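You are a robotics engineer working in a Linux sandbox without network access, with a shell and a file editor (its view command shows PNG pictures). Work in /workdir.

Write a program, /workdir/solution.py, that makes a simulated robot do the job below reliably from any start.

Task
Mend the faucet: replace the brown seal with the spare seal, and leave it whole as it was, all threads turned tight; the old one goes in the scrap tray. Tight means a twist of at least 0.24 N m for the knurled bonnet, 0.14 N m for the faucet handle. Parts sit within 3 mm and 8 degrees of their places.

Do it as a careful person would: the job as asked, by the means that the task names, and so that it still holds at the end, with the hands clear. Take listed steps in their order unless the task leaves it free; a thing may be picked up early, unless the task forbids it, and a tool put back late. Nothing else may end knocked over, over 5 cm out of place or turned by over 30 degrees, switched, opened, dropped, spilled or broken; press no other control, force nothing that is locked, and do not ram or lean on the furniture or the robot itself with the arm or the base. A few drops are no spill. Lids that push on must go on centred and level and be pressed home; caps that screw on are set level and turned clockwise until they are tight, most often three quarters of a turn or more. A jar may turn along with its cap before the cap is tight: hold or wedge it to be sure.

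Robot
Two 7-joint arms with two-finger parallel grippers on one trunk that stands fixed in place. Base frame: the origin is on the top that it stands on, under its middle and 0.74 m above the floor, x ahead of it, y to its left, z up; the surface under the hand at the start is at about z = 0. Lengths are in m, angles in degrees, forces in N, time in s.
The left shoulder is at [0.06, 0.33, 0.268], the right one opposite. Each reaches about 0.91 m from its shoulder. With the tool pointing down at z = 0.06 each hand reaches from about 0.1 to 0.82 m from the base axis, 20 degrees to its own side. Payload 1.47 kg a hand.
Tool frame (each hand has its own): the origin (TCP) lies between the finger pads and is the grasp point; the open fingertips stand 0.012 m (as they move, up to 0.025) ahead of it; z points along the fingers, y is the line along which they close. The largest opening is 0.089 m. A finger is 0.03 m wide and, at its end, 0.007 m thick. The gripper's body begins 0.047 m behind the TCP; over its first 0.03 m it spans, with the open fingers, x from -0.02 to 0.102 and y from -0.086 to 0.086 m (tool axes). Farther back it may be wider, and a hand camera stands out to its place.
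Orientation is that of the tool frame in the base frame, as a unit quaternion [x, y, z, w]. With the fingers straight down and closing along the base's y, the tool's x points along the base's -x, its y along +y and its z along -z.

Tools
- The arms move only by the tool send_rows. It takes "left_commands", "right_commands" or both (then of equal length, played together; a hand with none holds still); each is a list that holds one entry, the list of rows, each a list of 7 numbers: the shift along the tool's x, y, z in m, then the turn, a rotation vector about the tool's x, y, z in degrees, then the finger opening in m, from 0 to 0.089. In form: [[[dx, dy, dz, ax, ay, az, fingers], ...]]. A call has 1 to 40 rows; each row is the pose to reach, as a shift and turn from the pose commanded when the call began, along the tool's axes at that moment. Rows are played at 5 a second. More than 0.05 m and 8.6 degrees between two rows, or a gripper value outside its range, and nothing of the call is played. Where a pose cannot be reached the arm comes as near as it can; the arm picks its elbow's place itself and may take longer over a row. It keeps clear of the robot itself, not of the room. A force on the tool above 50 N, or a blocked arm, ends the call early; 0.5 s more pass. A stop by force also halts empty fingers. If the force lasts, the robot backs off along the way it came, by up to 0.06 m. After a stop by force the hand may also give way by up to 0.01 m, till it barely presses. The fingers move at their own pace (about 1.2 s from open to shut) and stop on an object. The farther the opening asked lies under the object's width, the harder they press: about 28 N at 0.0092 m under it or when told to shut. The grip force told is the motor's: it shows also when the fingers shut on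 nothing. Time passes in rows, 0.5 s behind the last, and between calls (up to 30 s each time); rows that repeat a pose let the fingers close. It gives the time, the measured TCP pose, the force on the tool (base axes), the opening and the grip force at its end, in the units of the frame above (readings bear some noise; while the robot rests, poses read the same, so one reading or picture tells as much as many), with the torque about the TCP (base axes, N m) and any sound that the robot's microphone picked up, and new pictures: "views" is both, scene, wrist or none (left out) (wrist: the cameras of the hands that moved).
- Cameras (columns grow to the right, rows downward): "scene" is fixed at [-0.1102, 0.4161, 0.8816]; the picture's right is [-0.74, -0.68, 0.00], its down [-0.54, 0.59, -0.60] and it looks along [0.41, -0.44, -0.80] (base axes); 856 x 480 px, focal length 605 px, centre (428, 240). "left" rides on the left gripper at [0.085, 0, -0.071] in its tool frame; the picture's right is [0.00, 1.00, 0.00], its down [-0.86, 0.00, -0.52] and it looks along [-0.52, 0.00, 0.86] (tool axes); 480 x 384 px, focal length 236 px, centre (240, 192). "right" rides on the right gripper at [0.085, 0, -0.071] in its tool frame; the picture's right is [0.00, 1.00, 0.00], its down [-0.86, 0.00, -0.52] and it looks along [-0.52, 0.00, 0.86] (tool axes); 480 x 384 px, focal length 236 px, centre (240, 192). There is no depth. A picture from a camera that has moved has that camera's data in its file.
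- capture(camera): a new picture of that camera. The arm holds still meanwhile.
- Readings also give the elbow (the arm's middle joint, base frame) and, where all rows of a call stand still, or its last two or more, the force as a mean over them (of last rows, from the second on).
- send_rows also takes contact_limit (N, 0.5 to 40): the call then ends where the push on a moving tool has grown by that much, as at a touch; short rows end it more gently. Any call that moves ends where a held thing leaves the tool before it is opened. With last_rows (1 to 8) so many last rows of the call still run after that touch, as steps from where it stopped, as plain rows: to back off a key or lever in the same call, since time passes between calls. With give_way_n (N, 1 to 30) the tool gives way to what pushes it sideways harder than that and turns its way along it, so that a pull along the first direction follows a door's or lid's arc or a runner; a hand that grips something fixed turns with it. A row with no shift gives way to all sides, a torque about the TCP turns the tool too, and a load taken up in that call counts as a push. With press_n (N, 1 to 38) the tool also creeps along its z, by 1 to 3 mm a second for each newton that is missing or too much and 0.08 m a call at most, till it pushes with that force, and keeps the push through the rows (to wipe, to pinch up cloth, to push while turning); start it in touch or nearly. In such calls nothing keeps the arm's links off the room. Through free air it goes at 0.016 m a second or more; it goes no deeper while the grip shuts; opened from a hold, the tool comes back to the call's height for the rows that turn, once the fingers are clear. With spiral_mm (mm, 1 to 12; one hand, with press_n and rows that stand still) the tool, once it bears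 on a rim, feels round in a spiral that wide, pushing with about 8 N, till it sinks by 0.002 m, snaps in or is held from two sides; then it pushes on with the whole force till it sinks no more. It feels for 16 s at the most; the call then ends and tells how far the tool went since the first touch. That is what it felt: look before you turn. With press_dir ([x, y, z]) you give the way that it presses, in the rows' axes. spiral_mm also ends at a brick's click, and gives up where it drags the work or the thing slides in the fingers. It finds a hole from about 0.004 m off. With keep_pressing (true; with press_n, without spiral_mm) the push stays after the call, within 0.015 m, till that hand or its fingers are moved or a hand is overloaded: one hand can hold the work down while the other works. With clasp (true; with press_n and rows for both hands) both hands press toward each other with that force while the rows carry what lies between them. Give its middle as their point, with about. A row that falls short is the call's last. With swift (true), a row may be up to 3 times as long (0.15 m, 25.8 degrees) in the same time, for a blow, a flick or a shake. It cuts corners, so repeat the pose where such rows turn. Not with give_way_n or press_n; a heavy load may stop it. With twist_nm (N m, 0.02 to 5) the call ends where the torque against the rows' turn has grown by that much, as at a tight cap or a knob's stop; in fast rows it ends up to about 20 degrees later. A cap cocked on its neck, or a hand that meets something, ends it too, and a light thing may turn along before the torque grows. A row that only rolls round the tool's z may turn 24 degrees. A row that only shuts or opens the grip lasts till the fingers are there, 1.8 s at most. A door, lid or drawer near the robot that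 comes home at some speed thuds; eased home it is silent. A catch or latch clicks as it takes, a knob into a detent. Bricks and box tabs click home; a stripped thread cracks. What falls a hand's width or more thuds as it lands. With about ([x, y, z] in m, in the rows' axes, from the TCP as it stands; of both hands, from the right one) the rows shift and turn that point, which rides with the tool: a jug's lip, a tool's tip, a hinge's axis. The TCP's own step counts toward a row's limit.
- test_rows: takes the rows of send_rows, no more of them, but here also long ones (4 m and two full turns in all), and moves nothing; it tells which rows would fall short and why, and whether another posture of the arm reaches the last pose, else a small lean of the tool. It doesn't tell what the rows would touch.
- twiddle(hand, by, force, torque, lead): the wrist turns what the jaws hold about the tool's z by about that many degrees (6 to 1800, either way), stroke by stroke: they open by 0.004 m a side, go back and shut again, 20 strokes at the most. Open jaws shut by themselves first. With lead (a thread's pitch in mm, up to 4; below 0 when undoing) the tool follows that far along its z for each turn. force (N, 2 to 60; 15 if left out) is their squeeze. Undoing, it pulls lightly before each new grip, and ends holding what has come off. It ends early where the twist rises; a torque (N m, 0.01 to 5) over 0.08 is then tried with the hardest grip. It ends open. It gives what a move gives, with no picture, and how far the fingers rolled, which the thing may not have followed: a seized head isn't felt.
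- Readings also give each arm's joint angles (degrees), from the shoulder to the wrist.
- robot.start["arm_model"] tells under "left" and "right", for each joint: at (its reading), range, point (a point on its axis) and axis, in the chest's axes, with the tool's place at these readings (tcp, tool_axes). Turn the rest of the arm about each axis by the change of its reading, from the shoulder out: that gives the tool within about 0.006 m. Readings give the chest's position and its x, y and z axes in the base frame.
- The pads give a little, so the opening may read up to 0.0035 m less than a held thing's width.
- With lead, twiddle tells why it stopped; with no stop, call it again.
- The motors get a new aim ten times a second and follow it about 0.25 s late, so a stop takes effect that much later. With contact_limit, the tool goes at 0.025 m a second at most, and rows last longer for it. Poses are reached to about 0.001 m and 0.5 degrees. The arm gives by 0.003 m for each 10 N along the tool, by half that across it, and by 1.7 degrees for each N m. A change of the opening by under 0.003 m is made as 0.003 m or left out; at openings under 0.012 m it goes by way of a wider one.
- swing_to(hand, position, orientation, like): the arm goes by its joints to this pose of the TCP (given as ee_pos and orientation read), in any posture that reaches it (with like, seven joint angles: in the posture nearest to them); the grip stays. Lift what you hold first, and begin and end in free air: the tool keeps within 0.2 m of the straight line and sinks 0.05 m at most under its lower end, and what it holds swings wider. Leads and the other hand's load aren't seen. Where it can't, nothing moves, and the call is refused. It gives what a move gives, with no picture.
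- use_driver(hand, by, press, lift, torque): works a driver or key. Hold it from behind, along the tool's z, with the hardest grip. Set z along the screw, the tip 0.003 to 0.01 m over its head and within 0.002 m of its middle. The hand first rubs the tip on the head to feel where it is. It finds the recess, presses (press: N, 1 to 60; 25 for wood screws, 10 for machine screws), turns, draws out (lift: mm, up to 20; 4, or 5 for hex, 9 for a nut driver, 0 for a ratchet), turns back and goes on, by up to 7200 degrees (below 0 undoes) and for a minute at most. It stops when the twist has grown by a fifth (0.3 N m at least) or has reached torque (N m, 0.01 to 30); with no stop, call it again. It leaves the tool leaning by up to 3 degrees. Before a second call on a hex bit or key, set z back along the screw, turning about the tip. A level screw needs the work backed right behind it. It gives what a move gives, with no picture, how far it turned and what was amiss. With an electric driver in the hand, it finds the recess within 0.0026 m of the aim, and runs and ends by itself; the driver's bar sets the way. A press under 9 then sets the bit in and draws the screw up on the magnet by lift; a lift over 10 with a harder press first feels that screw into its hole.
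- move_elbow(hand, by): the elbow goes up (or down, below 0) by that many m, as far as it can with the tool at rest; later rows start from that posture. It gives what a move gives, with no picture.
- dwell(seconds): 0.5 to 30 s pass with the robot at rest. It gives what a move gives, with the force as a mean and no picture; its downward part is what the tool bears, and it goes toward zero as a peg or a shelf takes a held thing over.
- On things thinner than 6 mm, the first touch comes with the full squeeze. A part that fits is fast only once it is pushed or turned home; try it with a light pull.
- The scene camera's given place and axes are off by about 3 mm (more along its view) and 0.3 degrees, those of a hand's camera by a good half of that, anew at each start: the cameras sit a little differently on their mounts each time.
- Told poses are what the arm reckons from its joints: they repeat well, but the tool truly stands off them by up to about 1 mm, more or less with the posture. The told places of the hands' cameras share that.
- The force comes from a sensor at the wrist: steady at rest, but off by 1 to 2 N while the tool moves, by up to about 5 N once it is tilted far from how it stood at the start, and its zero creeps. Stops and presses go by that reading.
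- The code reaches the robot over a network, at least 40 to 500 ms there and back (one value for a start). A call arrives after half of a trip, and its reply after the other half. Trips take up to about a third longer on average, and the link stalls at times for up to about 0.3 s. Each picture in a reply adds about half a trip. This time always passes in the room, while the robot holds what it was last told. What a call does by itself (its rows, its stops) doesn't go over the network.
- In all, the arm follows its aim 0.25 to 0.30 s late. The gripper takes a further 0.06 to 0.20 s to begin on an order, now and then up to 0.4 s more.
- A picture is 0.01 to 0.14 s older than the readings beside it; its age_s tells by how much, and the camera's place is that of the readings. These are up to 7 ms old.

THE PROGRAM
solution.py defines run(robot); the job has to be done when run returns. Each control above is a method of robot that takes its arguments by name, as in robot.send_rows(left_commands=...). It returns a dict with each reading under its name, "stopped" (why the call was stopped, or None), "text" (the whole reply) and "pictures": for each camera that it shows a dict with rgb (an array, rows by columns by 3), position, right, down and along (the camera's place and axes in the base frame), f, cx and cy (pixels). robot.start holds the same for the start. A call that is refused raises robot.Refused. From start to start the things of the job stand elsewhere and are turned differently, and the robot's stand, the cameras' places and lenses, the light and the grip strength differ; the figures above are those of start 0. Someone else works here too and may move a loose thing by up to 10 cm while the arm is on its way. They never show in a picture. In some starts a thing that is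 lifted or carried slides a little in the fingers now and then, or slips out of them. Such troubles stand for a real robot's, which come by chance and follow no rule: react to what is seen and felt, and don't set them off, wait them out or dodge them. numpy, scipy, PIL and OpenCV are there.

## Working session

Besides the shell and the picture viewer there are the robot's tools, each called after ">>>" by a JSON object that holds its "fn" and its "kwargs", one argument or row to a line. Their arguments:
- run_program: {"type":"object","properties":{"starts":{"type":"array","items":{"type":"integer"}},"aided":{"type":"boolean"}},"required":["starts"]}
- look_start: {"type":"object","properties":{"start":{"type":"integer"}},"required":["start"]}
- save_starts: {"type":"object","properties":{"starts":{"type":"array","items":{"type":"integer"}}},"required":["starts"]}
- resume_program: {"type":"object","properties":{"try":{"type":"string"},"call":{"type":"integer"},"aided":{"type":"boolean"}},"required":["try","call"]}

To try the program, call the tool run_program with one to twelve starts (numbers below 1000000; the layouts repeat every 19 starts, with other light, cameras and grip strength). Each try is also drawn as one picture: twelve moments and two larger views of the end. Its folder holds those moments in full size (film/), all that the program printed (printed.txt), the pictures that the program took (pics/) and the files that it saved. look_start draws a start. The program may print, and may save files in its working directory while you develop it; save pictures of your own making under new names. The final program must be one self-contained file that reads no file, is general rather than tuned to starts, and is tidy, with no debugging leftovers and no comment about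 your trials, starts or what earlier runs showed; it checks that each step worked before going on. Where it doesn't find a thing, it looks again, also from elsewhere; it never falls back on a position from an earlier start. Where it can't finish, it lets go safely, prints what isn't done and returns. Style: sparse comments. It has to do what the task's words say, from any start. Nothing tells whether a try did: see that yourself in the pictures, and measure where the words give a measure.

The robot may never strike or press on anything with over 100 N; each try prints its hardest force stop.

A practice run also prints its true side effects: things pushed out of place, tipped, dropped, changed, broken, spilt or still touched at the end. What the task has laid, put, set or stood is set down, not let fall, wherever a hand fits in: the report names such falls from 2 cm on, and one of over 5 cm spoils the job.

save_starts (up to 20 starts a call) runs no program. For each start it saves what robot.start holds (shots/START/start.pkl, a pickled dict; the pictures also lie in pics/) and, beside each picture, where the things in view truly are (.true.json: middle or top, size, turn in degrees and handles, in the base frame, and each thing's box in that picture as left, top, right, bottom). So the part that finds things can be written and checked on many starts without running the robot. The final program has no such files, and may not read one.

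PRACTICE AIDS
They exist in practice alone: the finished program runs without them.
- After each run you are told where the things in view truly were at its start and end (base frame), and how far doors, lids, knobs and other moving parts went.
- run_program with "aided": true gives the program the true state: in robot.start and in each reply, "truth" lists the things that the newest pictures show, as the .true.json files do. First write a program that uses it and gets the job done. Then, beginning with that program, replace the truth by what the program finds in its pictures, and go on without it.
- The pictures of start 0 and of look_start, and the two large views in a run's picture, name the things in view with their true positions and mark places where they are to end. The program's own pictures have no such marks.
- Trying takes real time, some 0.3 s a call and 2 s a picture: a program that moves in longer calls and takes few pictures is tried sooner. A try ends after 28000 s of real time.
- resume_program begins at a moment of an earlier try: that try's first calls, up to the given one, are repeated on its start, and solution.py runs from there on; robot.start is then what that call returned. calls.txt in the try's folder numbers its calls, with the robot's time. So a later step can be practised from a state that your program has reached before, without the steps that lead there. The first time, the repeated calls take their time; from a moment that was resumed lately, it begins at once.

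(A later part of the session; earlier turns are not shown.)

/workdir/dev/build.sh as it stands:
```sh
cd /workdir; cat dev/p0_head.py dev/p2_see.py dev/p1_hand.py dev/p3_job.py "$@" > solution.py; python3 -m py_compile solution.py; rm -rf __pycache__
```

View /workdir/pics/a.png

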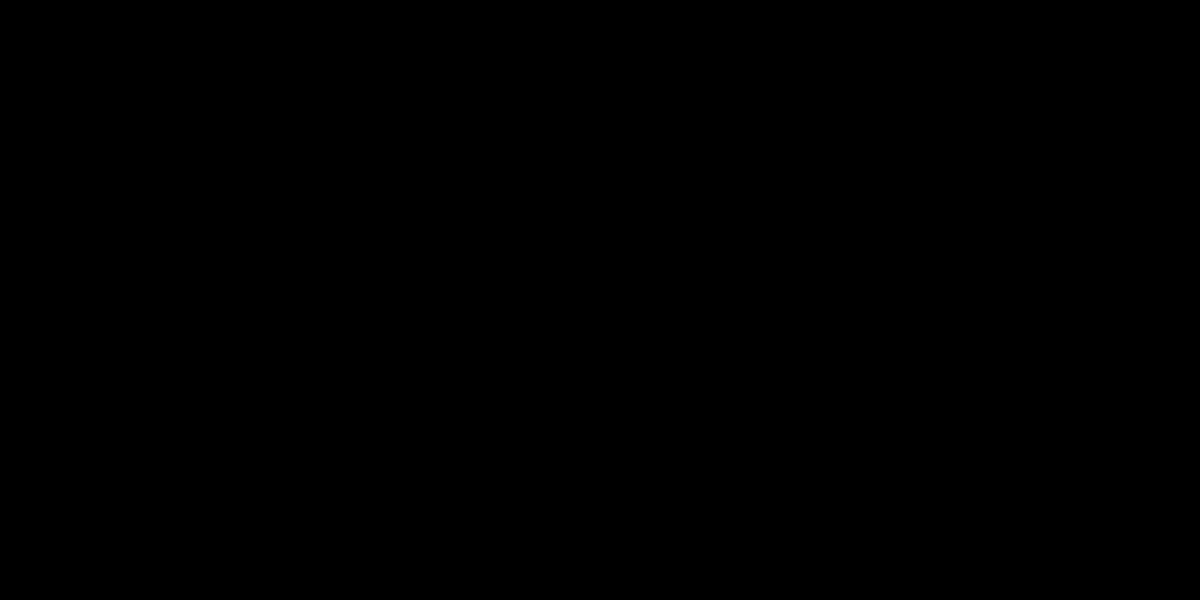

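View /workdir/pics/b.png

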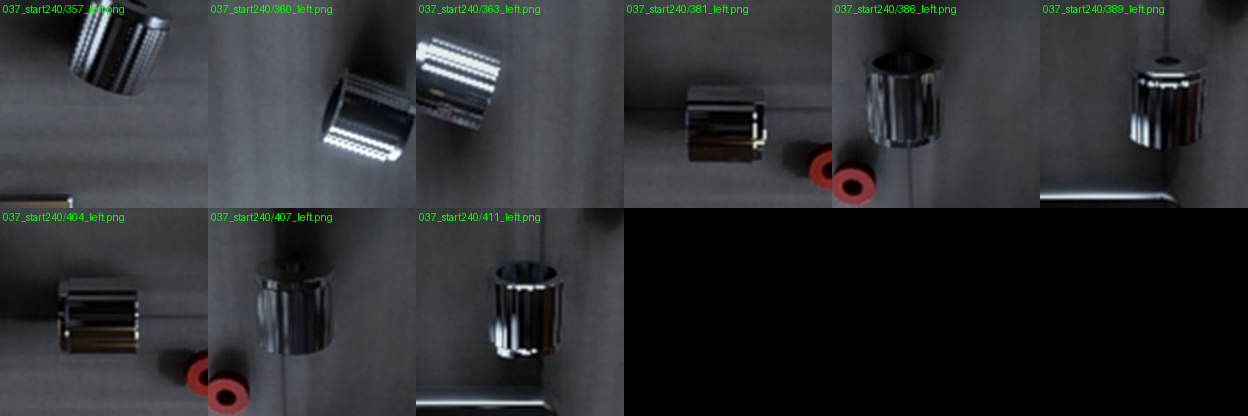

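```bash
cd /workdir && cat dev/b.sh && wc -l dev/p*.py && cat dev/p0_head.py && cat dev/p1_hand.py
```

```text
sh /workdir/dev/build.sh "$@" && python3 -c "import runpy,os; os.chdir('/tmp'); runpy.run_path('/workdir/solution.py'); print('ok')"
  102 dev/p0_head.py
  174 dev/p1_hand.py
  233 dev/p2_see.py
  212 dev/p2_see_v2.py
  644 dev/p3_job.py
    8 dev/pk.py
 1373 total
"""Replaces the faucet's brown seal with the spare one and puts the faucet together again."""

from collections import namedtuple
from contextlib import suppress
from dataclasses import dataclass
from functools import partial
from itertools import product

import cv2
import numpy as np
from scipy import ndimage
from scipy.spatial.transform import Rotation

UP = np.array([0.0, 0.0, 1.0])
OPEN = 0.089
SPINDLE_TOP = 0.116
BOARD_TOP = 0.010
TRAY_SIZE = (0.09, 0.12, 0.02)
TRAY_FLOOR = 0.004


@dataclass(frozen=True)
class Part:
    """A round part. Heights count from its own bottom; seat is that bottom's height on the faucet."""

    name: str
    profile: tuple      # (height, radius) pairs
    holes: tuple        # radii of the openings in its bottom and its top
    colour: str
    seat: float
    grip: float         # height of the TCP over its bottom
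    tight: float = 0.0  # the twist that its thread needs

    @property
    def height(self):
        return self.profile[-1][0]

    @property
    def radius(self):
        return max(radius for _, radius in self.profile)

    @property
    def waist(self):
        """The height at which it is widest."""
        return float(np.mean([height for height, radius in self.profile if radius == self.radius]))

    @property
    def hang(self):
        """How far it can hang below the TCP after sliding in the fingers."""
        return self.height + 0.025

    def resting(self, axis):
        """The height of its middle over what it rests on."""
        return self.height / 2 if abs(axis[2]) > 0.5 else self.radius


HANDLE = Part("faucet handle", ((0, 0.0105), (0.016, 0.0108), (0.046, 0.0148), (0.060, 0.0152),
                                (0.066, 0.0132), (0.070, 0.009)), (0.005, 0), "wood", 0.105, 0.055, 0.14)
BONNET = Part("knurled bonnet", ((0, 0.0173), (0.031, 0.0173), (0.033, 0.0165)), (0.013, 0.0055),
              "chrome", 0.064, 0.034, 0.24)
RING = Part("white pressure ring", ((0, 0.0115), (0.008, 0.0115)), (0.0053, 0.0053), "white", 0.085, 0.0265)
OLD_SEAL = Part("brown seal", ((0, 0.0115), (0.009, 0.0115)), (0.005, 0.005), "brown", 0.076, 0.0265)
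SPARE = Part("spare seal", OLD_SEAL.profile, OLD_SEAL.holes, "red", 0.076, 0.0265)

Sighting = namedtuple("Sighting", "score centre axis level")


class Unfinished(Exception):
    """The job cannot go on."""


class Dropped(Exception):
    """The held part has left the fingers."""


def ramp(value, low, high):
    return np.clip((value - low) / (high - low), 0, 1)


def heading(degrees):
    angle = np.radians(degrees)
    return np.stack([np.cos(angle), np.sin(angle), np.zeros_like(angle)], -1)


def bearing(vector):
    return float(np.degrees(np.arctan2(vector[1], vector[0])))


def flat(point):
    return np.array([point[0], point[1], 0.0])


def apart(a, b):
    """The level distance between points."""
    return np.linalg.norm((np.asarray(a) - b)[..., :2], axis=-1)


def lattice(span, step):
    """Level offsets on a square grid."""
    line = np.arange(-span, span + step / 2, step)
    x, y = np.meshgrid(line, line)
    return np.stack([x.ravel(), y.ravel(), np.zeros(x.size)], -1)


# Moving

def tool_axes(yaw, pitch=0.0):
    """Fingers down, turned by yaw; a positive pitch raises the camera's side."""
    turn = Rotation.from_euler("z", yaw, degrees=True).as_matrix()
    lean = Rotation.from_euler("y", pitch, degrees=True).as_matrix()
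    return turn @ np.diag([-1.0, 1.0, -1.0]) @ lean


def tip_reach(opening):
    """How far the fingertips stand ahead of the TCP."""
    return float(np.interp(opening, [0.0, 0.023, 0.035, 0.045, 0.06, 0.089],
                           [0.025, 0.0253, 0.0246, 0.0236, 0.0214, 0.0124]))


class Hand:
    """One arm. pos, yaw and pitch follow the commanded pose; at and axes are the measured one."""

    def __init__(self, robot, side):
        self.robot, self.side = robot, side
        self.sign = 1 if side == "left" else -1
        self.base = flat(robot.start["arm_model"][side]["point"][0])
        self.part, self.hold, self.parked = None, np.zeros(3), False
        self.bias = np.zeros(3)     # by how much its camera misplaces near things, in the tool's axes
        self.read(robot.start)
        self.opening = min(self.width, OPEN)
        self.adopt()

    def read(self, reply):
        self.at = np.array(reply[self.side + "_ee_pos"], float)
        self.axes = Rotation.from_quat(reply[self.side + "_orientation"]).as_matrix()
        self.width = reply[self.side + "_width"]
        self.twist = reply[self.side + "_ft_torque"][2]
        self.joints = reply[self.side + "_joint angles"]
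        self.stopped = reply["stopped"] or ""

    def adopt(self):
        """Takes the measured pose as the commanded one."""
        self.pos, self.frame = self.at.copy(), self.axes.copy()
        yaw = np.degrees(np.arctan2(-self.axes[0, 1], self.axes[1, 1]))
        wound = bearing(self.at - self.base) + self.sign * (self.joints[6] + 180)
        self.yaw = yaw + 360 * round((wound - yaw) / 360)
        self.pitch = np.degrees(np.arctan2(self.axes[2, 0], -self.axes[2, 2]))

    def assume(self, pos, yaw, pitch):
        self.pos, self.yaw, self.pitch, self.frame = np.array(pos, float), yaw, pitch, tool_axes(yaw, pitch)

    def pose(self):
        return self.pos, self.yaw, self.pitch

    def unwound(self, yaw, place):
        """The same yaw, brought into the range that the wrist has over this place."""
        outward = bearing(place - self.base)
        return outward + self.sign * ((self.sign * (yaw - outward) + 15) % 360 - 15)

    def row(self, pos, yaw, pitch):
        turn = Rotation.from_matrix(self.frame.T @ tool_axes(yaw, pitch)).as_rotvec(degrees=True)
        angle, wanted = np.linalg.norm(turn), self.yaw - yaw
        if abs(wanted) > 90 and turn[2] * wanted < 0:
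            turn *= (angle - 360) / angle
        return [float(v) for v in (*(self.frame.T @ (pos - self.pos)), *turn, self.opening)]

    def steps(self, way, step, turn):
        poses = [np.r_[self.pos, self.yaw, self.pitch]]
        for pose in way:
            last = poses[-1]
            change = np.r_[pose[0], pose[1], pose[2]] - last
            angle = np.hypot(change[3], change[4]) + 0.3
            count = int(np.ceil(max(np.linalg.norm(change[:3]) / step, angle / turn)))
            poses += [last + change * k / count for k in range(1, count + 1)]
        return [(pose[:3], pose[3], pose[4]) for pose in poses[1:]]

    def reaches(self, way):
        poses = next(poses for k in range(1, 9) if len(poses := self.steps(way, 0.045 * k, 8.0 * k)) <= 40)
        rows = [self.row(*pose) for pose in poses]
        try:
            return "short" not in self.robot.test_rows(**{self.side + "_commands": [rows]})["text"]
        except self.robot.Refused:
            return False

    def play(self, poses, **options):
        """One call; False if it was stopped or fell short."""
        self.parked = False
        self.read(self.robot.send_rows(**{self.side + "_commands": [[self.row(*pose) for pose in poses]]}, **options))
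        arrived = not self.stopped and np.linalg.norm(self.at - poses[-1][0]) < 0.012
        if arrived:
            self.assume(*poses[-1])
        else:
            self.adopt()
        if self.part and ("left the tool" in self.stopped or self.width < 0.011):
            self.part = None
            raise Dropped
        return arrived

    def follow(self, way, step=0.045, turn=8.0, **options):
        """Plays a way of (position, yaw, pitch) poses."""
        poses = self.steps(way, step, turn)
        return all(self.play(poses[k:k + 40], **options) for k in range(0, len(poses), 40))

    def go(self, pos=None, yaw=None, pitch=None, **options):
        pose = (self.pos if pos is None else pos, self.yaw if yaw is None else yaw,
                self.pitch if pitch is None else pitch)
        return self.follow([pose], **options)

    def to_height(self, height, **options):
        return self.go(flat(self.pos) + height * UP, **options)

    def roll_to(self, yaw):
        return self.go(yaw=yaw, turn=20.0)

    def touch(self, height, force=4.0, step=0.004):
        """Goes straight up or down to this height; True if something stopped it."""
        line, yaw, pitch = flat(self.pos), self.yaw, self.pitch
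        if self.to_height(height, step=step, contact_limit=force):
            return False
        if apart(self.at, line) < 0.0015:
            self.assume(line + self.at[2] * UP, yaw, pitch)
        return True

    def settle(self, place, offset=np.zeros(3)):
        """Brings a point of the tool over the place, going by the measured pose."""
        for _ in range(3):
            error = flat(place - self.at - self.axes @ offset)
            if np.linalg.norm(error) < 0.0005:
                break
            self.go(self.pos + 0.6 * error)

    def swing(self, pos, yaw, pitch):
        """A long move high over the table that also puts the elbow upright."""
        if self.pos[2] < 0.27:
            self.to_height(0.28)
        pos = np.array(pos, float)
        first = -self.sign * bearing(pos - self.base)
        posture = [first, -10, 0, 125, 0, 65, float(np.clip(self.sign * yaw + first - 180, -170, 170))]
        try:
            self.read(self.robot.swing_to(hand=self.side, position=pos.tolist(), like=posture,
                                          orientation=Rotation.from_matrix(tool_axes(yaw, pitch)).as_quat().tolist()))
        except self.robot.Refused:
            self.follow([(flat(self.pos) + pos[2] * UP, self.yaw, self.pitch), (pos, yaw, pitch)])
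            return
        self.parked = False
        self.adopt()
        if not self.stopped and abs(self.yaw - yaw) < 2:
            self.assume(pos, yaw, pitch)

    def fingers(self, opening, holding=None):
        self.part, self.opening = holding, opening
        self.play([self.pose()] * 3)

    def grip(self, part):
        """Shuts on the part; True if the opening shows that it is this part."""
        self.fingers(0.0)
        if -(0.012 if part is SPARE else 0.004) < self.width - 2 * part.radius < 0.0015:
            self.part = part
        return self.part is part

    def wring(self, height):
        """Goes to this height while turning to and fro; False if it was stopped."""
        count = 2 * max(int(np.ceil(abs(height - self.pos[2]) / 0.01)), 1)
        heights = np.linspace(self.pos[2], height, count + 1)[1:]
        return self.follow([(flat(self.pos) + z * UP, 0 if k % 2 else 45 * self.sign, 0)
                            for k, z in enumerate(heights)], turn=6.0)

    def note(self, centre):
        """Remembers where the held part's middle lies in the tool's axes."""
        self.hold = self.axes.T @ (centre - self.at)

    def held_centre(self):
        return self.at + self.axes @ self.hold

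    def look(self):
        return View(self.robot.capture(camera=self.side)["pictures"][self.side])
```

```bash
cd /workdir && cat dev/p2_see.py
```

```text
# Seeing

RECOGNISED = {HANDLE: 0.5, BONNET: 0.52, RING: 0.62, OLD_SEAL: 0.45, SPARE: 0.6}
CELL = 0.003
MAP = np.stack(np.meshgrid(np.arange(-0.12, 0.62, CELL), np.arange(-0.6, 0.62, CELL), [0.0], indexing="ij"),
               -1)[:, :, 0]


class View:
    """A wrist picture, its colours taken relative to the table's."""

    def __init__(self, picture):
        self.origin = np.array(picture["position"], float)
        self.axes = np.array([picture["right"], picture["down"], picture["along"]], float)
        self.focal = picture["f"]
        self.middle = np.array([picture["cx"], picture["cy"]]) - 0.5
        self.finger_row = int(picture["cy"] + 0.12 * self.focal)
        tone = np.log(cv2.GaussianBlur(np.asarray(picture["rgb"], np.float32), (0, 0), 0.8) + 8)
        tone -= np.median(tone[:self.finger_row:3, ::3].reshape(-1, 3), 0)
        light, red, yellow = tone.mean(2), tone[..., 0] - tone[..., 1], tone[..., 1] - tone[..., 2]
        self.tone = np.dstack([0.7 * light, red, yellow])
        self.slope = np.stack([cv2.Sobel(self.tone, -1, *order, scale=0.125) for order in ((1, 0), (0, 1))], -1)
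        self.edges = np.sqrt((self.slope ** 2).sum((2, 3)))
        dx, dy = self.slope[..., 0], self.slope[..., 1]
        power = self.edges ** 2 + (2.5 * np.median(self.edges[:self.finger_row:3, ::3])) ** 2
        self.run = (dx * dx - dy * dy).sum(2) / power, (2 * dx * dy).sum(2) / power
        not_red = ramp(-red, -0.6, -0.35)
        self.colours = {
            "red": ramp(red, 0.5, 0.9),
            "white": ramp(light, -0.17, 0.03) * not_red,
            "brown": ramp(-light, -0.15, 0.07) * not_red,
            "wood": np.maximum(ramp(red + yellow, 0.2, 0.5) * ramp(-light, 0.0, 0.3), ramp(np.hypot(red, yellow), 0.6, 0.9)),
            "chrome": ramp(cv2.blur(self.edges, (3, 3)), 0.03, 0.12) * not_red,
            "cork": ramp(red + yellow, 0.25, 0.4) * ramp(light, -0.7, -0.4) * ramp(-red, -0.7, -0.55),
        }

    def pixel(self, points):
        local = (points - self.origin) @ self.axes.T
        return self.middle + self.focal * local[..., :2] / np.maximum(local[..., 2:], 1e-3)

    def on_table(self):
        """The point of the table that each pixel shows."""
        rows, columns = np.indices(self.edges.shape)
        rays = np.dstack([columns - self.middle[0], rows - self.middle[1], np.full(rows.shape, self.focal)]) @ self.axes
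        return self.origin - rays * self.origin[2] / np.minimum(rays[..., 2:], -1.0)

    @staticmethod
    def read(image, pixels, outside=0.0):
        grid = np.asarray(pixels, np.float32).reshape(-1, pixels.shape[-2], 2)
        values = cv2.remap(image.astype(np.float32), grid, None, cv2.INTER_LINEAR, borderValue=outside)
        return values.reshape(pixels.shape[:-1])

    def sample(self, image, points, outside=0.0):
        return self.read(image, self.pixel(points), outside)

    def edge_across(self, pixels, normals):
        """How strong an edge runs through these pixels square to the normals, 0 to 1."""
        square = 0
        for channel in range(3):
            dx, dy = (self.read(self.slope[:, :, channel, k], pixels) for k in range(2))
            square = square + (dx * normals[..., 0] + dy * normals[..., 1]) ** 2
        return np.tanh(np.sqrt(square) / 0.12)

    def alignment(self, pixels, normals):
        """How well even faint edges at these pixels lie square to the normals, -1 to 1."""
        x, y = normals[..., 0], normals[..., 1]
        return self.read(self.run[0], pixels) * (x * x - y * y) + self.read(self.run[1], pixels) * 2 * x * y

    def change(self, earlier):
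        """How much each pixel differs from an earlier view from the same place; edges may shift by a pixel."""
        grid = earlier.pixel(self.on_table()).astype(np.float32)
        old = cv2.remap(earlier.tone, grid, None, cv2.INTER_LINEAR, borderMode=cv2.BORDER_REPLICATE)
        excess = self.tone - np.clip(self.tone, cv2.erode(old, None), cv2.dilate(old, None))
        return np.tanh(np.linalg.norm(excess, axis=2) / 0.3)


def best(sightings):
    return max(sightings, key=lambda sighting: sighting.score, default=None)


def circles(rings, centre, axis):
    """Points on circles given as (offset along the axis, radius)."""
    side = np.cross(axis, UP) if abs(axis[2]) < 0.9 else np.array([1.0, 0.0, 0.0])
    turn = heading(np.arange(0.0, 360.0, 12.0))[:, :2] @ np.array([side, np.cross(axis, side)])
    return np.concatenate([centre + offset * axis + radius * turn for offset, radius in rings])


def contour(pixels, count):
    """Evenly spaced points and outward normals on the hull of these pixels."""
    hull = cv2.convexHull(pixels.astype(np.float32))[:, 0]
    hull = np.vstack([hull, hull[:1]])
    length = np.r_[0, np.cumsum(np.linalg.norm(np.diff(hull, axis=0), axis=1))]
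    marks = np.linspace(0, length[-1], count, endpoint=False)
    points = np.stack([np.interp(marks, length, hull[:, k]) for k in range(2)], -1)
    along = np.roll(points, -1, 0) - np.roll(points, 1, 0)
    return points, along[:, ::-1] * [1, -1] / np.linalg.norm(along, axis=1, keepdims=True)


def likeness(view, part, centre, axis, offsets):
    """Scores the part's edges, hole and colour against the picture, for each offset from centre."""
    shifts = (view.pixel(centre + offsets) - view.pixel(centre))[:, None]
    sight = view.origin - centre
    facing = sight @ axis / np.linalg.norm(sight)
    margin = max(1.5, 0.003 * view.focal / np.linalg.norm(sight))
    colour = view.colours[part.colour]

    def trace(rings, image):
        points, normals = contour(view.pixel(circles([(h - part.height / 2, r) for h, r in rings], centre, axis)), 40)
        points = points + shifts
        edge = 0.75 * view.alignment(points, normals) + 0.25 * view.edge_across(points, normals)
        contrast = view.read(image, points - margin * normals) - view.read(image, points + margin * normals)
        return edge.mean(1), contrast.mean(1)

    outline, contrast = trace(part.profile, colour)
    if part is HANDLE:
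        return (outline + contrast) / 2
    end, upright = int(facing > 0), abs(axis[2]) > 0.5
    rim = trace([part.profile[-end]], colour)[0]
    hole, darkness = trace([(end * part.height, part.holes[end])], -view.tone[..., 0])
    shown = ramp(abs(facing), 0.15, 0.5)
    scores, weights = [outline, rim, hole, np.tanh(darkness / 0.3)], [1.0, 0.6 * shown, 0.5 * shown, 0.4 * shown]
    top = (circles([(part.height / 2, 0.008)], centre, UP) if upright
           else centre + UP * (part.radius - 0.001) + lattice(part.height / 4, part.height / 12))
    top = view.pixel(top) + shifts
    if part is not BONNET:
        return np.average(scores, 0, weights) * (0.4 + 0.6 * view.read(colour, top).mean(1))
    if upright:
        # Its side then mirrors the table.
        return np.average(scores, 0, [0.3, 1.0] + weights[2:])
    knurl = view.pixel(centre + 0.01 * axis) - view.pixel(centre)
    stripes = -view.alignment(top, knurl / np.linalg.norm(knurl)).mean(1)
    return np.average(scores + [stripes, contrast], 0, weights + [0.7, 0.7])


def attitudes(part):
    """The ways in which the part's axis can point when it rests on a flat top."""
    ends_differ = part.holes[0] != part.holes[1]
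    lying = list(heading(np.arange(0.0, 360.0 if ends_differ else 180.0, 15.0)))
    return [UP] + ([-UP] if part is BONNET else []) + lying


def fit(part, views, guess, level, axes, span):
    """The best sighting of the part within span of guess, resting at the height level; views may disagree a little."""
    wide, near = lattice(span, 0.0015), lattice(0.0024, 0.0002)
    side = round(len(wide) ** 0.5)

    def rough(axis):
        centre = flat(guess) + UP * (level + part.resting(axis))
        scores = np.mean([ndimage.maximum_filter(likeness(view, part, centre, axis, wide).reshape(side, side),
                                                 min(len(views), 3)) for view in views], 0)
        return Sighting(scores.max(), centre + wide[scores.argmax()], axis, level)

    def fine(centre, axis):
        scores = np.array([likeness(view, part, centre, axis, near) for view in views])
        return Sighting(scores.max(1).mean(), centre + near[scores.argmax(1)].mean(0), axis, level)

    turns = Rotation.from_euler("z", [0, -3, 3, -6, 6], degrees=True)
    return best(fine(sighting.centre, axis) for sighting in sorted(map(rough, axes), key=lambda s: -s.score)[:5]
                for axis in (turns.apply(sighting.axis) if abs(sighting.axis[2]) < 0.5 else [sighting.axis]))


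def peaks(evidence, radius):
    """Places on the map where the evidence forms a blob of about this radius, strongest first."""
    narrow, wide = (ndimage.gaussian_filter(evidence, k * radius / CELL, mode="constant") for k in (0.6, 1.6))
    blobs = narrow - wide
    tops = (blobs == ndimage.maximum_filter(blobs, 9)) & (blobs > 0.03)
    return MAP[tops][np.argsort(-blobs[tops])]


def find_faucet(views):
    """The faucet, by its handle standing high over the table."""
    head = MAP + UP * (HANDLE.seat + HANDLE.grip)
    evidence = np.mean([view.sample(view.colours["wood"], head) for view in views], 0) ** 2
    return best(fit(HANDLE, views, place, HANDLE.seat, [UP], 0.015) for place in peaks(evidence, HANDLE.radius)[:6])


def find_loose(part, views, guess):
    """The part near guess, on the table or on something as high as the cork board."""
    low = fit(part, views, guess, 0.0, attitudes(part), 0.025 + part.height / 5)
    high = fit(part, views, low.centre, BOARD_TOP, attitudes(part), 0.012)
    around = circles([(0.0, part.radius + 0.006)], flat(high.centre) + UP * BOARD_TOP, UP)
    cork = np.mean([view.sample(view.colours["cork"], around) for view in views])
    return high if high.score - low.score > 0.25 / len(views) ** 2 * (0.5 - cork) else low


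def likely_places(part, views, before):
    """Where the part may lie: the spare seal shows by its colour, any other by what differs from earlier views."""
    evidence = []
    for view, earlier in zip(views, before):
        image = view.colours["red"].copy() if part is SPARE else view.change(earlier)
        image[view.finger_row:] = np.nan
        evidence.append(view.sample(image, MAP + UP * min(part.height / 2, part.radius), np.nan))
    return peaks(np.ma.median(np.ma.masked_invalid(evidence), 0).filled(0), part.radius)


def find_tray(views, near, span):
    """The tray, by the four sides of its rim; axis is the direction of its short side."""
    depth, width, height = TRAY_SIZE

    def match(centre, turn, offsets):
        across, along = heading(np.array([turn, turn + 90.0]))
        line = np.linspace(-0.38, 0.38, 10)[:, None]
        sides = [(sign * (size / 2 - 0.002) * out + line * length * run, run) for sign in (-1, 1)
                 for size, out, length, run in ((depth, across, width, along), (width, along, depth, across))]
        scores = []
        for view in views:
            rim, floor = [], view.sample(view.edges, centre + offsets[:, None] + lattice(0.016, 0.016) - 0.016 * UP)
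            for points, run in sides:
                pixels = view.pixel(centre + offsets[:, None] + points)
                tangent = view.pixel(centre + offsets[:, None] + points + 0.01 * run) - pixels
                normals = tangent[..., ::-1] * [1, -1] / (np.linalg.norm(tangent, axis=-1, keepdims=True) + 1e-6)
                rim.append(np.max([view.edge_across(pixels + k * normals, normals) for k in (-1.5, 0, 1.5)], 0).mean(1))
            scores.append((np.min(rim, 0) + np.mean(rim, 0)) / 2 - np.tanh(np.median(floor, 1) / 0.12))
        scores = np.max(scores, 0)
        return Sighting(scores.max(), centre + offsets[scores.argmax()], across, 0.0)

    centre = np.array([*near[:2], height])
    return best(match(centre, turn, lattice(span, 0.005)) for turn in np.arange(0.0, 180.0, 10.0))


def bare_room(views):
    """For each cell of the map, how far the bare table reaches round it."""
    bare = np.zeros(MAP.shape[:2], bool)
    for view in views:
        smooth = cv2.GaussianBlur(view.tone, (0, 0), 1.5)
        plain = ((cv2.medianBlur(view.edges, 5) < 0.04) & (np.abs(smooth[..., 0]) < 0.6)
                 & (np.hypot(smooth[..., 1], smooth[..., 2]) < 0.25))
        plain[view.finger_row:] = False
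        room = ndimage.distance_transform_edt(view.sample(plain, MAP) > 0.5) * CELL
        bare |= ndimage.distance_transform_edt(room < 0.04) * CELL < 0.04 if room.max() > 0.04 else False
    return ndimage.distance_transform_edt(bare) * CELL
```

```bash
cd /workdir && sed -n 1,340p dev/p3_job.py
```

```text
# The job

SURVEY = ([("left", (0.42, y, 0.38), 0) for y in (0.35, 0.15, -0.05)]
          + [("left", (0.37, y, 0.39), 25) for y in (-0.08, 0.08, 0.27)]
          + [("right", (0.37, y, 0.39), 25) for y in (-0.4, -0.22, 0.0)])
SOFT_GRIP = 0.0188      # holds the rubber seal and leaves its hole round
LOW_LEAN, HIGH_LEAN = -30.0, 55.0
HAND_SHAPE = np.array(
    [(x, y, z) for x in (-0.015, 0.015)
     for y, z in ((0.012, 0.025), (0.035, 0.022), (0.047, -0.005), (0.068, -0.035), (0, -0.047))]
    + [(x, y, z) for x in (-0.03, 0.01, 0.045, 0.075, 0.105) for y in (0, 0.025, 0.05) for z in (-0.047, -0.09)]
    + [(x, y, z) for x, y in ((-0.05, 0), (0, 0.05), (0.05, 0)) for z in (-0.13, -0.16, -0.19, -0.22, -0.25)])
HAND_SHAPE = np.vstack([HAND_SHAPE, HAND_SHAPE * [1, -1, 1]])


def loose_fit(part):
    """An opening that clears the part on both sides."""
    return 2 * part.radius + 0.016


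def grasp_pose(part, sighting, yaw, pitch):
    """Where the TCP goes so that the pads take the part deep while their tips just clear its support."""
    point = sighting.centre + sighting.axis * (part.waist - part.height / 2)
    room = point[2] - sighting.level - 0.0012
    lean = np.radians(abs(pitch))
    aside = 0.009 if pitch < 0 and room < 0.006 else 0.0
    depth = min((room - (0.015 - aside) * np.sin(lean)) / np.cos(lean), 0.025)
    return point - tool_axes(yaw, pitch) @ [aside, 0.0, tip_reach(2 * part.radius) - depth], yaw, pitch


def raised(pose, height):
    return flat(pose[0]) + height * UP, pose[1], pose[2]


class Job:
    def __init__(self, robot):
        self.left, self.right = Hand(robot, "left"), Hand(robot, "right")
        self.faucet = self.tray = self.room = self.relief = None
        self.before = []        # views of the table as it was
        self.mounted = [OLD_SEAL, RING, BONNET, HANDLE]
        self.places = {}        # where the loose parts were last seen or set down
        self.standing = set()   # those of them that stand ready on a free spot
        self.scrapped = False
        self.spoilt_spots = []
        self.misses = []        # grips that did not get the part, as (part, place, yaw)

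    # Room to move

    def use(self, hand):
        """Parks the other arm out of this one's way."""
        other = self.right if hand is self.left else self.left
        if not other.parked:
            other.swing((0.27, 0.56 * other.sign, 0.33), 90 * other.sign, 0)
            other.parked = True
        return hand

    def hands_for(self, part, place):
        """The hands that may reach this place, the usual one for the part first."""
        hands = (self.right, self.left) if part is OLD_SEAL else (self.left, self.right)
        return [hand for hand in hands if apart(place, hand.base) < 0.8]

    def clearance(self, points, but=None):
        """The least gap between these points and the things on the table."""
        cylinders = [(self.faucet, 0.07, 0.082), (self.faucet, 0.02, 0.18 if HANDLE in self.mounted else 0.123)]
        cylinders += [(place, part.radius if part in self.standing else part.height / 2 + 0.005, part.height)
                      for part, place in self.places.items() if part is not but]
        gaps = [np.maximum(apart(points, place) - radius, points[..., 2] - height) for place, radius, height in cylinders]
        cells = np.moveaxis((points - MAP[0, 0])[..., :2] / CELL, -1, 0)
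        relief = ndimage.map_coordinates(self.relief, cells, order=0, mode="nearest")
        return np.min(gaps + [np.where(relief > 0, points[..., 2] - relief, 1.0)], 0).min(-1)

    def awkwardness(self, hand, pos, yaw, pitch, but=None):
        """Low where the hand stays clear of things, and the arm clear of its own base and of the trunk."""
        frame = tool_axes(yaw, pitch)
        points = pos[..., None, :] + HAND_SHAPE @ frame.T
        gap = np.minimum(self.clearance(points, but), apart(points, 0.0).min(-1) - 0.06)
        arm = (pos - 0.17 * frame[:, 2] - hand.base) * [1, 1, 0]
        length = np.linalg.norm(arm, axis=-1)
        nearest = hand.base + arm * np.clip(-arm @ hand.base / length ** 2, 0, 1)[..., None]
        return ((HAND_SHAPE @ frame[0]).max() + 10 * np.maximum(0.012 - gap, 0)
                + 5 * np.maximum(0.2 - length, 0) + 3 * np.maximum(length - 0.62, 0)
                + 3 * np.maximum(0.16 - apart(nearest, 0.0), 0))

    def route(self, start, end, load=None):
        """Up, across and down to over the pose end, clear of things; what lies lower is left to touch."""
        shape = np.vstack([HAND_SHAPE, lattice(0.016, 0.016) + UP * (load.hang if load else 0.0)])
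        path = np.linspace(np.r_[flat(start[0]), start[1:]], np.r_[flat(end[0]), end[1:]], 25)
        points = np.array([pose[:3] + shape @ tool_axes(*pose[3:]).T for pose in path])

        def lowest(points, floor):
            heights = np.arange(floor, 0.34, 0.005)
            return next((z for z in heights if self.clearance(points + z * UP, load).min() > 0.006), 0.34)

        hover = lowest(points[-1], max(end[0][2], 0.085 + (load.grip if load else 0.025)))
        height = lowest(points, hover)
        return [raised(start, max(height, start[0][2])), raised(end, height), raised(end, hover)]

    def hover(self, hand, poses):
        """Brings the empty hand to the first of these poses that it reaches, or as near above it as is safe."""
        for fresh in (abs(self.use(hand).joints[2]) > 35, True):
            if fresh:
                hand.swing((0.28, 0.1 * hand.sign, 0.3), 0, 0)
            for pose in poses:
                way = self.route(hand.pose(), pose)
                if hand.reaches(way) and hand.follow(way):
                    return True
        return False

    def free_spots(self, part, near):
        """Bare places for the part where the left hand can later take it from two sides, best first."""
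        outward = MAP - self.left.base
        usable = ((self.room >= 0.04) & (apart(MAP, self.faucet) < 0.36) & (apart(MAP, 0.0) > 0.17)
                  & (apart(outward, 0.0) > 0.22) & (apart(outward, 0.0) < 0.68) & (MAP[..., 0] > 0.1)
                  & (outward[..., 1] < -0.1 * outward[..., 0]) & (apart(MAP, self.right.base) > 0.17))
        for other, place in self.places.items():
            if other is not part:
                usable &= apart(MAP, place) > (0.125 if HANDLE in (part, other) else 0.065)
        for place in self.spoilt_spots:
            usable &= apart(MAP, place) > 0.06
        spots, room = MAP[::2, ::2][usable[::2, ::2]], self.room[::2, ::2][usable[::2, ::2]]
        cost = (apart(spots, self.faucet) + 0.5 * apart(spots, near) + 2 * np.maximum(0.055 - room, 0)
                + np.maximum(spots[:, 0] - self.faucet[0] - 0.05, 0)
                + sum(self.awkwardness(self.left, spots + UP * part.grip, yaw, 0, part) for yaw in (0, 45, 90)))
        chosen = []
        for spot in spots[np.argsort(cost)]:
            if len(chosen) < 8 and all(apart(spot, other) > 0.04 for other in chosen):
                chosen.append(spot)
        return chosen

    # Finding things

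    def survey(self):
        views = []
        for side, pos, pitch in SURVEY:
            hand = self.use(self.left if side == "left" else self.right)
            if hand.opening < OPEN:
                hand.fingers(OPEN)
            hand.swing(pos, 0, pitch)
            views.append(hand.look())
        return views

    def sight_handle(self, hand, place):
        """A close look at the handle on the faucet."""
        self.use(hand).fingers(OPEN)
        hand.swing(flat(place) + 0.28 * UP, 0, 0)
        hand.to_height(HANDLE.seat + 0.14, contact_limit=5.0)
        return fit(HANDLE, [hand.look()], place, HANDLE.seat, [UP], 0.015)

    def locate_faucet(self):
        """Finds the faucet's axis by sight and then by touch, which also tells each camera's error."""
        for _ in range(3):
            self.before = self.survey()
            glimpses = [find_faucet(self.before[k:k + 3]) for k in (3, 6, 0)]
            for far in (glimpse for glimpse in glimpses if glimpse and glimpse.score > 0.3):
                near = {hand: self.sight_handle(hand, far.centre) for hand in (self.right, self.left)}
                if near[self.left].score < 0.45:
                    continue
                self.faucet = flat(near[self.left].centre)
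                self.room = bare_room(self.before)
                # What is not bare table behind the faucet is taken to rise steeply, as the leaflet does.
                covered = ndimage.distance_transform_edt(self.room == 0) * CELL
                self.relief = np.minimum(2 * covered, 0.27) * (MAP[..., 0] > self.faucet[0] + 0.09)
                self.faucet = self.feel_axis(self.left, HANDLE)
                if self.faucet is not None:
                    for hand, sighting in near.items():
                        hand.bias = tool_axes(0).T @ flat(sighting.centre - self.faucet) * (sighting.score > 0.45)
                    return
        raise Unfinished("the faucet was not found")

    def feel_axis(self, hand, part):
        """Grips a part on the faucet from two sides, twice; it pulls the hand onto its axis."""
        axis, height = self.faucet.copy(), part.seat + part.grip
        if not self.descend(hand, axis, height, loose_fit(part) + 0.006):
            return None
        for yaw in (90, 0, 90, 0):
            hand.go(axis + height * UP)
            hand.roll_to(yaw * hand.sign)
            held = hand.grip(part)
            across = flat(hand.axes[:, 1])
            axis += across * (across @ (hand.at - axis))
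            hand.fingers(loose_fit(part))
            if not held:
                return None
        return axis

    def viewpoints(self, hand, part, place):
        """Poses for a close look at this place, best first."""
        inward = bearing(place - hand.base) + 180
        turns = [*product(range(0, 360, 45), [0]), *product(inward + np.array([-60, 0, 60, 180]), [-25, 25])]
        poses = [(flat(place) + 0.14 * UP, hand.unwound(yaw, place), pitch) for yaw, pitch in turns]
        poses.sort(key=lambda pose: self.awkwardness(hand, *pose) + abs(pose[2]) / 300)
        return [(flat(place) + 0.14 * UP, 0, 0)] * (part in self.standing) + poses

    def inspect(self, part, place):
        """Looks closely for the part, from three sides unless it plainly stands here: a view and the sighting, or None."""
        for hand in self.hands_for(part, place):
            poses, views = self.viewpoints(hand, part, place), []
            hand.opening = 0.06
            while poses and len(views) < 3 and self.hover(hand, poses):
                views.append(hand.look())
                views[-1].origin -= hand.axes @ hand.bias
                sighting = find_loose(part, views, place)
                expected = part is SPARE or part in self.places and apart(sighting.centre, self.places[part]) < 0.01
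                if expected and sighting.score > 0.65 and sighting.axis[2] > 0.5:
                    break
                poses = [pose for pose in poses if heading(pose[1]) @ heading(hand.yaw) < 0.2]
            if views:
                return (views[0], sighting) if sighting.score > RECOGNISED[part] else None
        return None

    def candidates(self, part):
        """Places worth a close look: where the part was last, then all over the table."""
        if part in self.places:
            yield self.places[part]
            del self.places[part]
            self.standing.discard(part)
        elif part is SPARE and HANDLE in self.mounted:
            yield from likely_places(part, self.before, self.before)[:1]
        yield from [place for place in likely_places(part, self.survey(), self.before)
                    if all(apart(place, known) > 0.03 for known in self.places.values())][:4]
        yield from likely_places(part, self.survey(), self.before)[:10]

    def find(self, part):
        for place in self.candidates(part):
            found = self.inspect(part, place)
            if found and len(self.missed(part, found[1].centre)) < 3:
                return found
        raise Unfinished(f"the {part.name} was not found")

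    def missed(self, part, place):
        """The yaws with which the part could not be gripped here."""
        return [yaw for thing, at, yaw in self.misses if thing is part and apart(at, place) < 0.008]

    def locate_tray(self):
        hand = self.use(self.right)
        hand.fingers(OPEN)
        guess = (self.tray or best(find_tray(self.before[6:], near, 0.1)
                                   for near in product((0.2, 0.4), (-0.4, -0.2)))).centre
        for place in (guess, guess + [0.0, -0.12, 0.0], guess + [0.0, 0.12, 0.0], (0.3, -0.3), (0.3, -0.1)):
            hand.swing(flat(place) + 0.3 * UP, -45, 0)
            tray = find_tray([hand.look()], place, 0.12)
            if tray.score > 0.5:
                self.tray = tray
                return
        raise Unfinished("the scrap tray was not found")

    def in_tray(self, place):
        offset = place - self.tray.centre
        return (abs(offset @ self.tray.axis) < TRAY_SIZE[0] / 2 - 0.012
                and abs(offset @ np.cross(UP, self.tray.axis)) < TRAY_SIZE[1] / 2 - 0.012)

    # Loose parts

    def landings(self, hand, part, hold, axis, spots, yaws, pitches):
        """Poses in which a part comes down on one of the spots, best first; hold and axis are in the tool's axes."""
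        found = []
        for (rank, spot), yaw, pitch in product(enumerate(spots), yaws, pitches):
            frame = tool_axes(yaw, pitch)
            pose = (spot + UP * part.resting(frame @ axis) - frame @ hold, hand.unwound(yaw, spot), pitch)
            cost = self.awkwardness(hand, *pose, part) + 0.01 * rank + abs(pitch) / 300 + abs(pose[1] - hand.yaw) / 2000
            if abs(frame[2] @ axis) < 0.5 and part is not OLD_SEAL:
                cost += self.awkwardness(self.left, pose[0], bearing(frame @ axis) + 180, LOW_LEAN, part)
            found.append((cost, pose))
        return [pose for _, pose in sorted(found, key=lambda entry: entry[0])][:20]

    def carry(self, start, end, part):
        """The way of a part to its landing, and of the hand up again."""
        return self.route(start, end, part) + [end, raised(end, 0.19)]

    def set_down(self, hand, ends):
        """Lowers the held part by touch in the first of these poses that takes it, lets go and gives that pose."""
        part = hand.part
        for end in ends:
            way = self.carry(hand.pose(), end, part)
            if not (hand.reaches(way) and hand.follow(way[:3])):
                continue
            hand.touch(end[0][2] - 0.015, 3.0)
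            if hand.at[2] < end[0][2] + part.hang - part.grip + 0.005:
                self.places[part] = flat(hand.held_centre())
                hand.fingers(loose_fit(part))
                hand.go(hand.pos - 0.04 * hand.frame[:, 2], contact_limit=10.0)
                return end
            self.spoilt_spots.append(end[0])
        raise Unfinished(f"there is no room to set the {part.name} down")

    def put_away(self, hand, spots):
        """Sets a part that is held upright down: the old seal in the tray, any other on a free spot."""
        part = hand.part
        yaws, pitches = (range(0, 360, 30), (0, -15, 15, -27, 27)) if part is OLD_SEAL else ([0], [0])
        self.set_down(hand, self.landings(hand, part, hand.hold, -UP, spots, yaws, pitches))
        self.standing |= {part} - {OLD_SEAL}

    def destinations(self, part, near):
        return [flat(self.tray.centre) + TRAY_FLOOR * UP] if part is OLD_SEAL else self.free_spots(part, near)

    def grasps(self, hand, part, view, sighting):
        """Poses in which to take the part, each with the pitches to set it down with, best first."""
        yaws = range(0, 360, 15)
        if sighting.axis[2] > 0.5:
            options = [(yaw, pitch, pitch) for yaw in yaws for pitch in (0, -15, -27)]
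        elif sighting.axis[2] < -0.5:
            options = [(yaw, LOW_LEAN, HIGH_LEAN) for yaw in yaws] + [(yaw, 0, 0) for yaw in yaws]
        else:
            top = bearing(sighting.axis)
            options = [(yaw, pitch, pitch) for yaw in (top, top + 180) for pitch in (0, -15, 25)]
            if part is not OLD_SEAL:
                options += [(yaw, LOW_LEAN, HIGH_LEAN) for yaw in ([top + 180] if part.tight else [top, top + 180])]
        lanes = np.array([(x, side * (part.radius + y), 0.0) for x in np.arange(-0.018, 0.02, 0.003)
                          for y in (0.005, 0.008, 0.011, 0.014, 0.017) for side in (-1, 1)])
        found = []
        for yaw, pitch, final in options:
            pose = grasp_pose(part, sighting, hand.unwound(yaw, sighting.centre), pitch)
            beside = flat(sighting.centre) + lanes @ tool_axes(yaw).T + UP * (sighting.level + 0.003)
            clutter = min(np.percentile(view.sample(view.edges, beside), 92), 0.2)
            cost = self.awkwardness(hand, *pose, part) + 0.6 * clutter + (-0.12 if final != pitch else abs(pitch) / 300)
            if all(abs(pose[1] - turn) > 25 for turn in self.missed(part, sighting.centre)):
                found.append((cost, pose, (0, -15, 15, -27, 27) if part is OLD_SEAL else [final]))
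        return [entry[1:] for entry in sorted(found, key=lambda entry: entry[0])][:24]

    def plan_shift(self, hand, part, view, sighting, spots):
        """The best grasp that this hand reaches: the way over it, its pose and the landings from it; or None."""
        for pose, pitches in self.grasps(hand, part, view, sighting):
            way = self.route(self.use(hand).pose(), pose)
            if not hand.reaches(way + [pose]):
                continue
            into_tool = tool_axes(*pose[1:]).T
            ends = self.landings(hand, part, into_tool @ (sighting.centre - pose[0]), into_tool @ sighting.axis,
                                 spots, range(0, 360, 30), pitches)
            for k, end in enumerate(ends[:12]):
                if hand.reaches(way + [pose] + self.carry(pose, end, part)):
                    return way, pose, ends[k:]
        return None

    def seize(self, hand, part, sighting, height):
        """Goes down round the part by touch and grips it, with the TCP at about this height."""
        on_support = part is not HANDLE or abs(sighting.axis[2]) < 0.5
        if hand.touch(height - (0.004 + sighting.level if on_support else 0.0), 3.0, 0.005):
            hand.to_height(hand.at[2] + 0.0022)
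```

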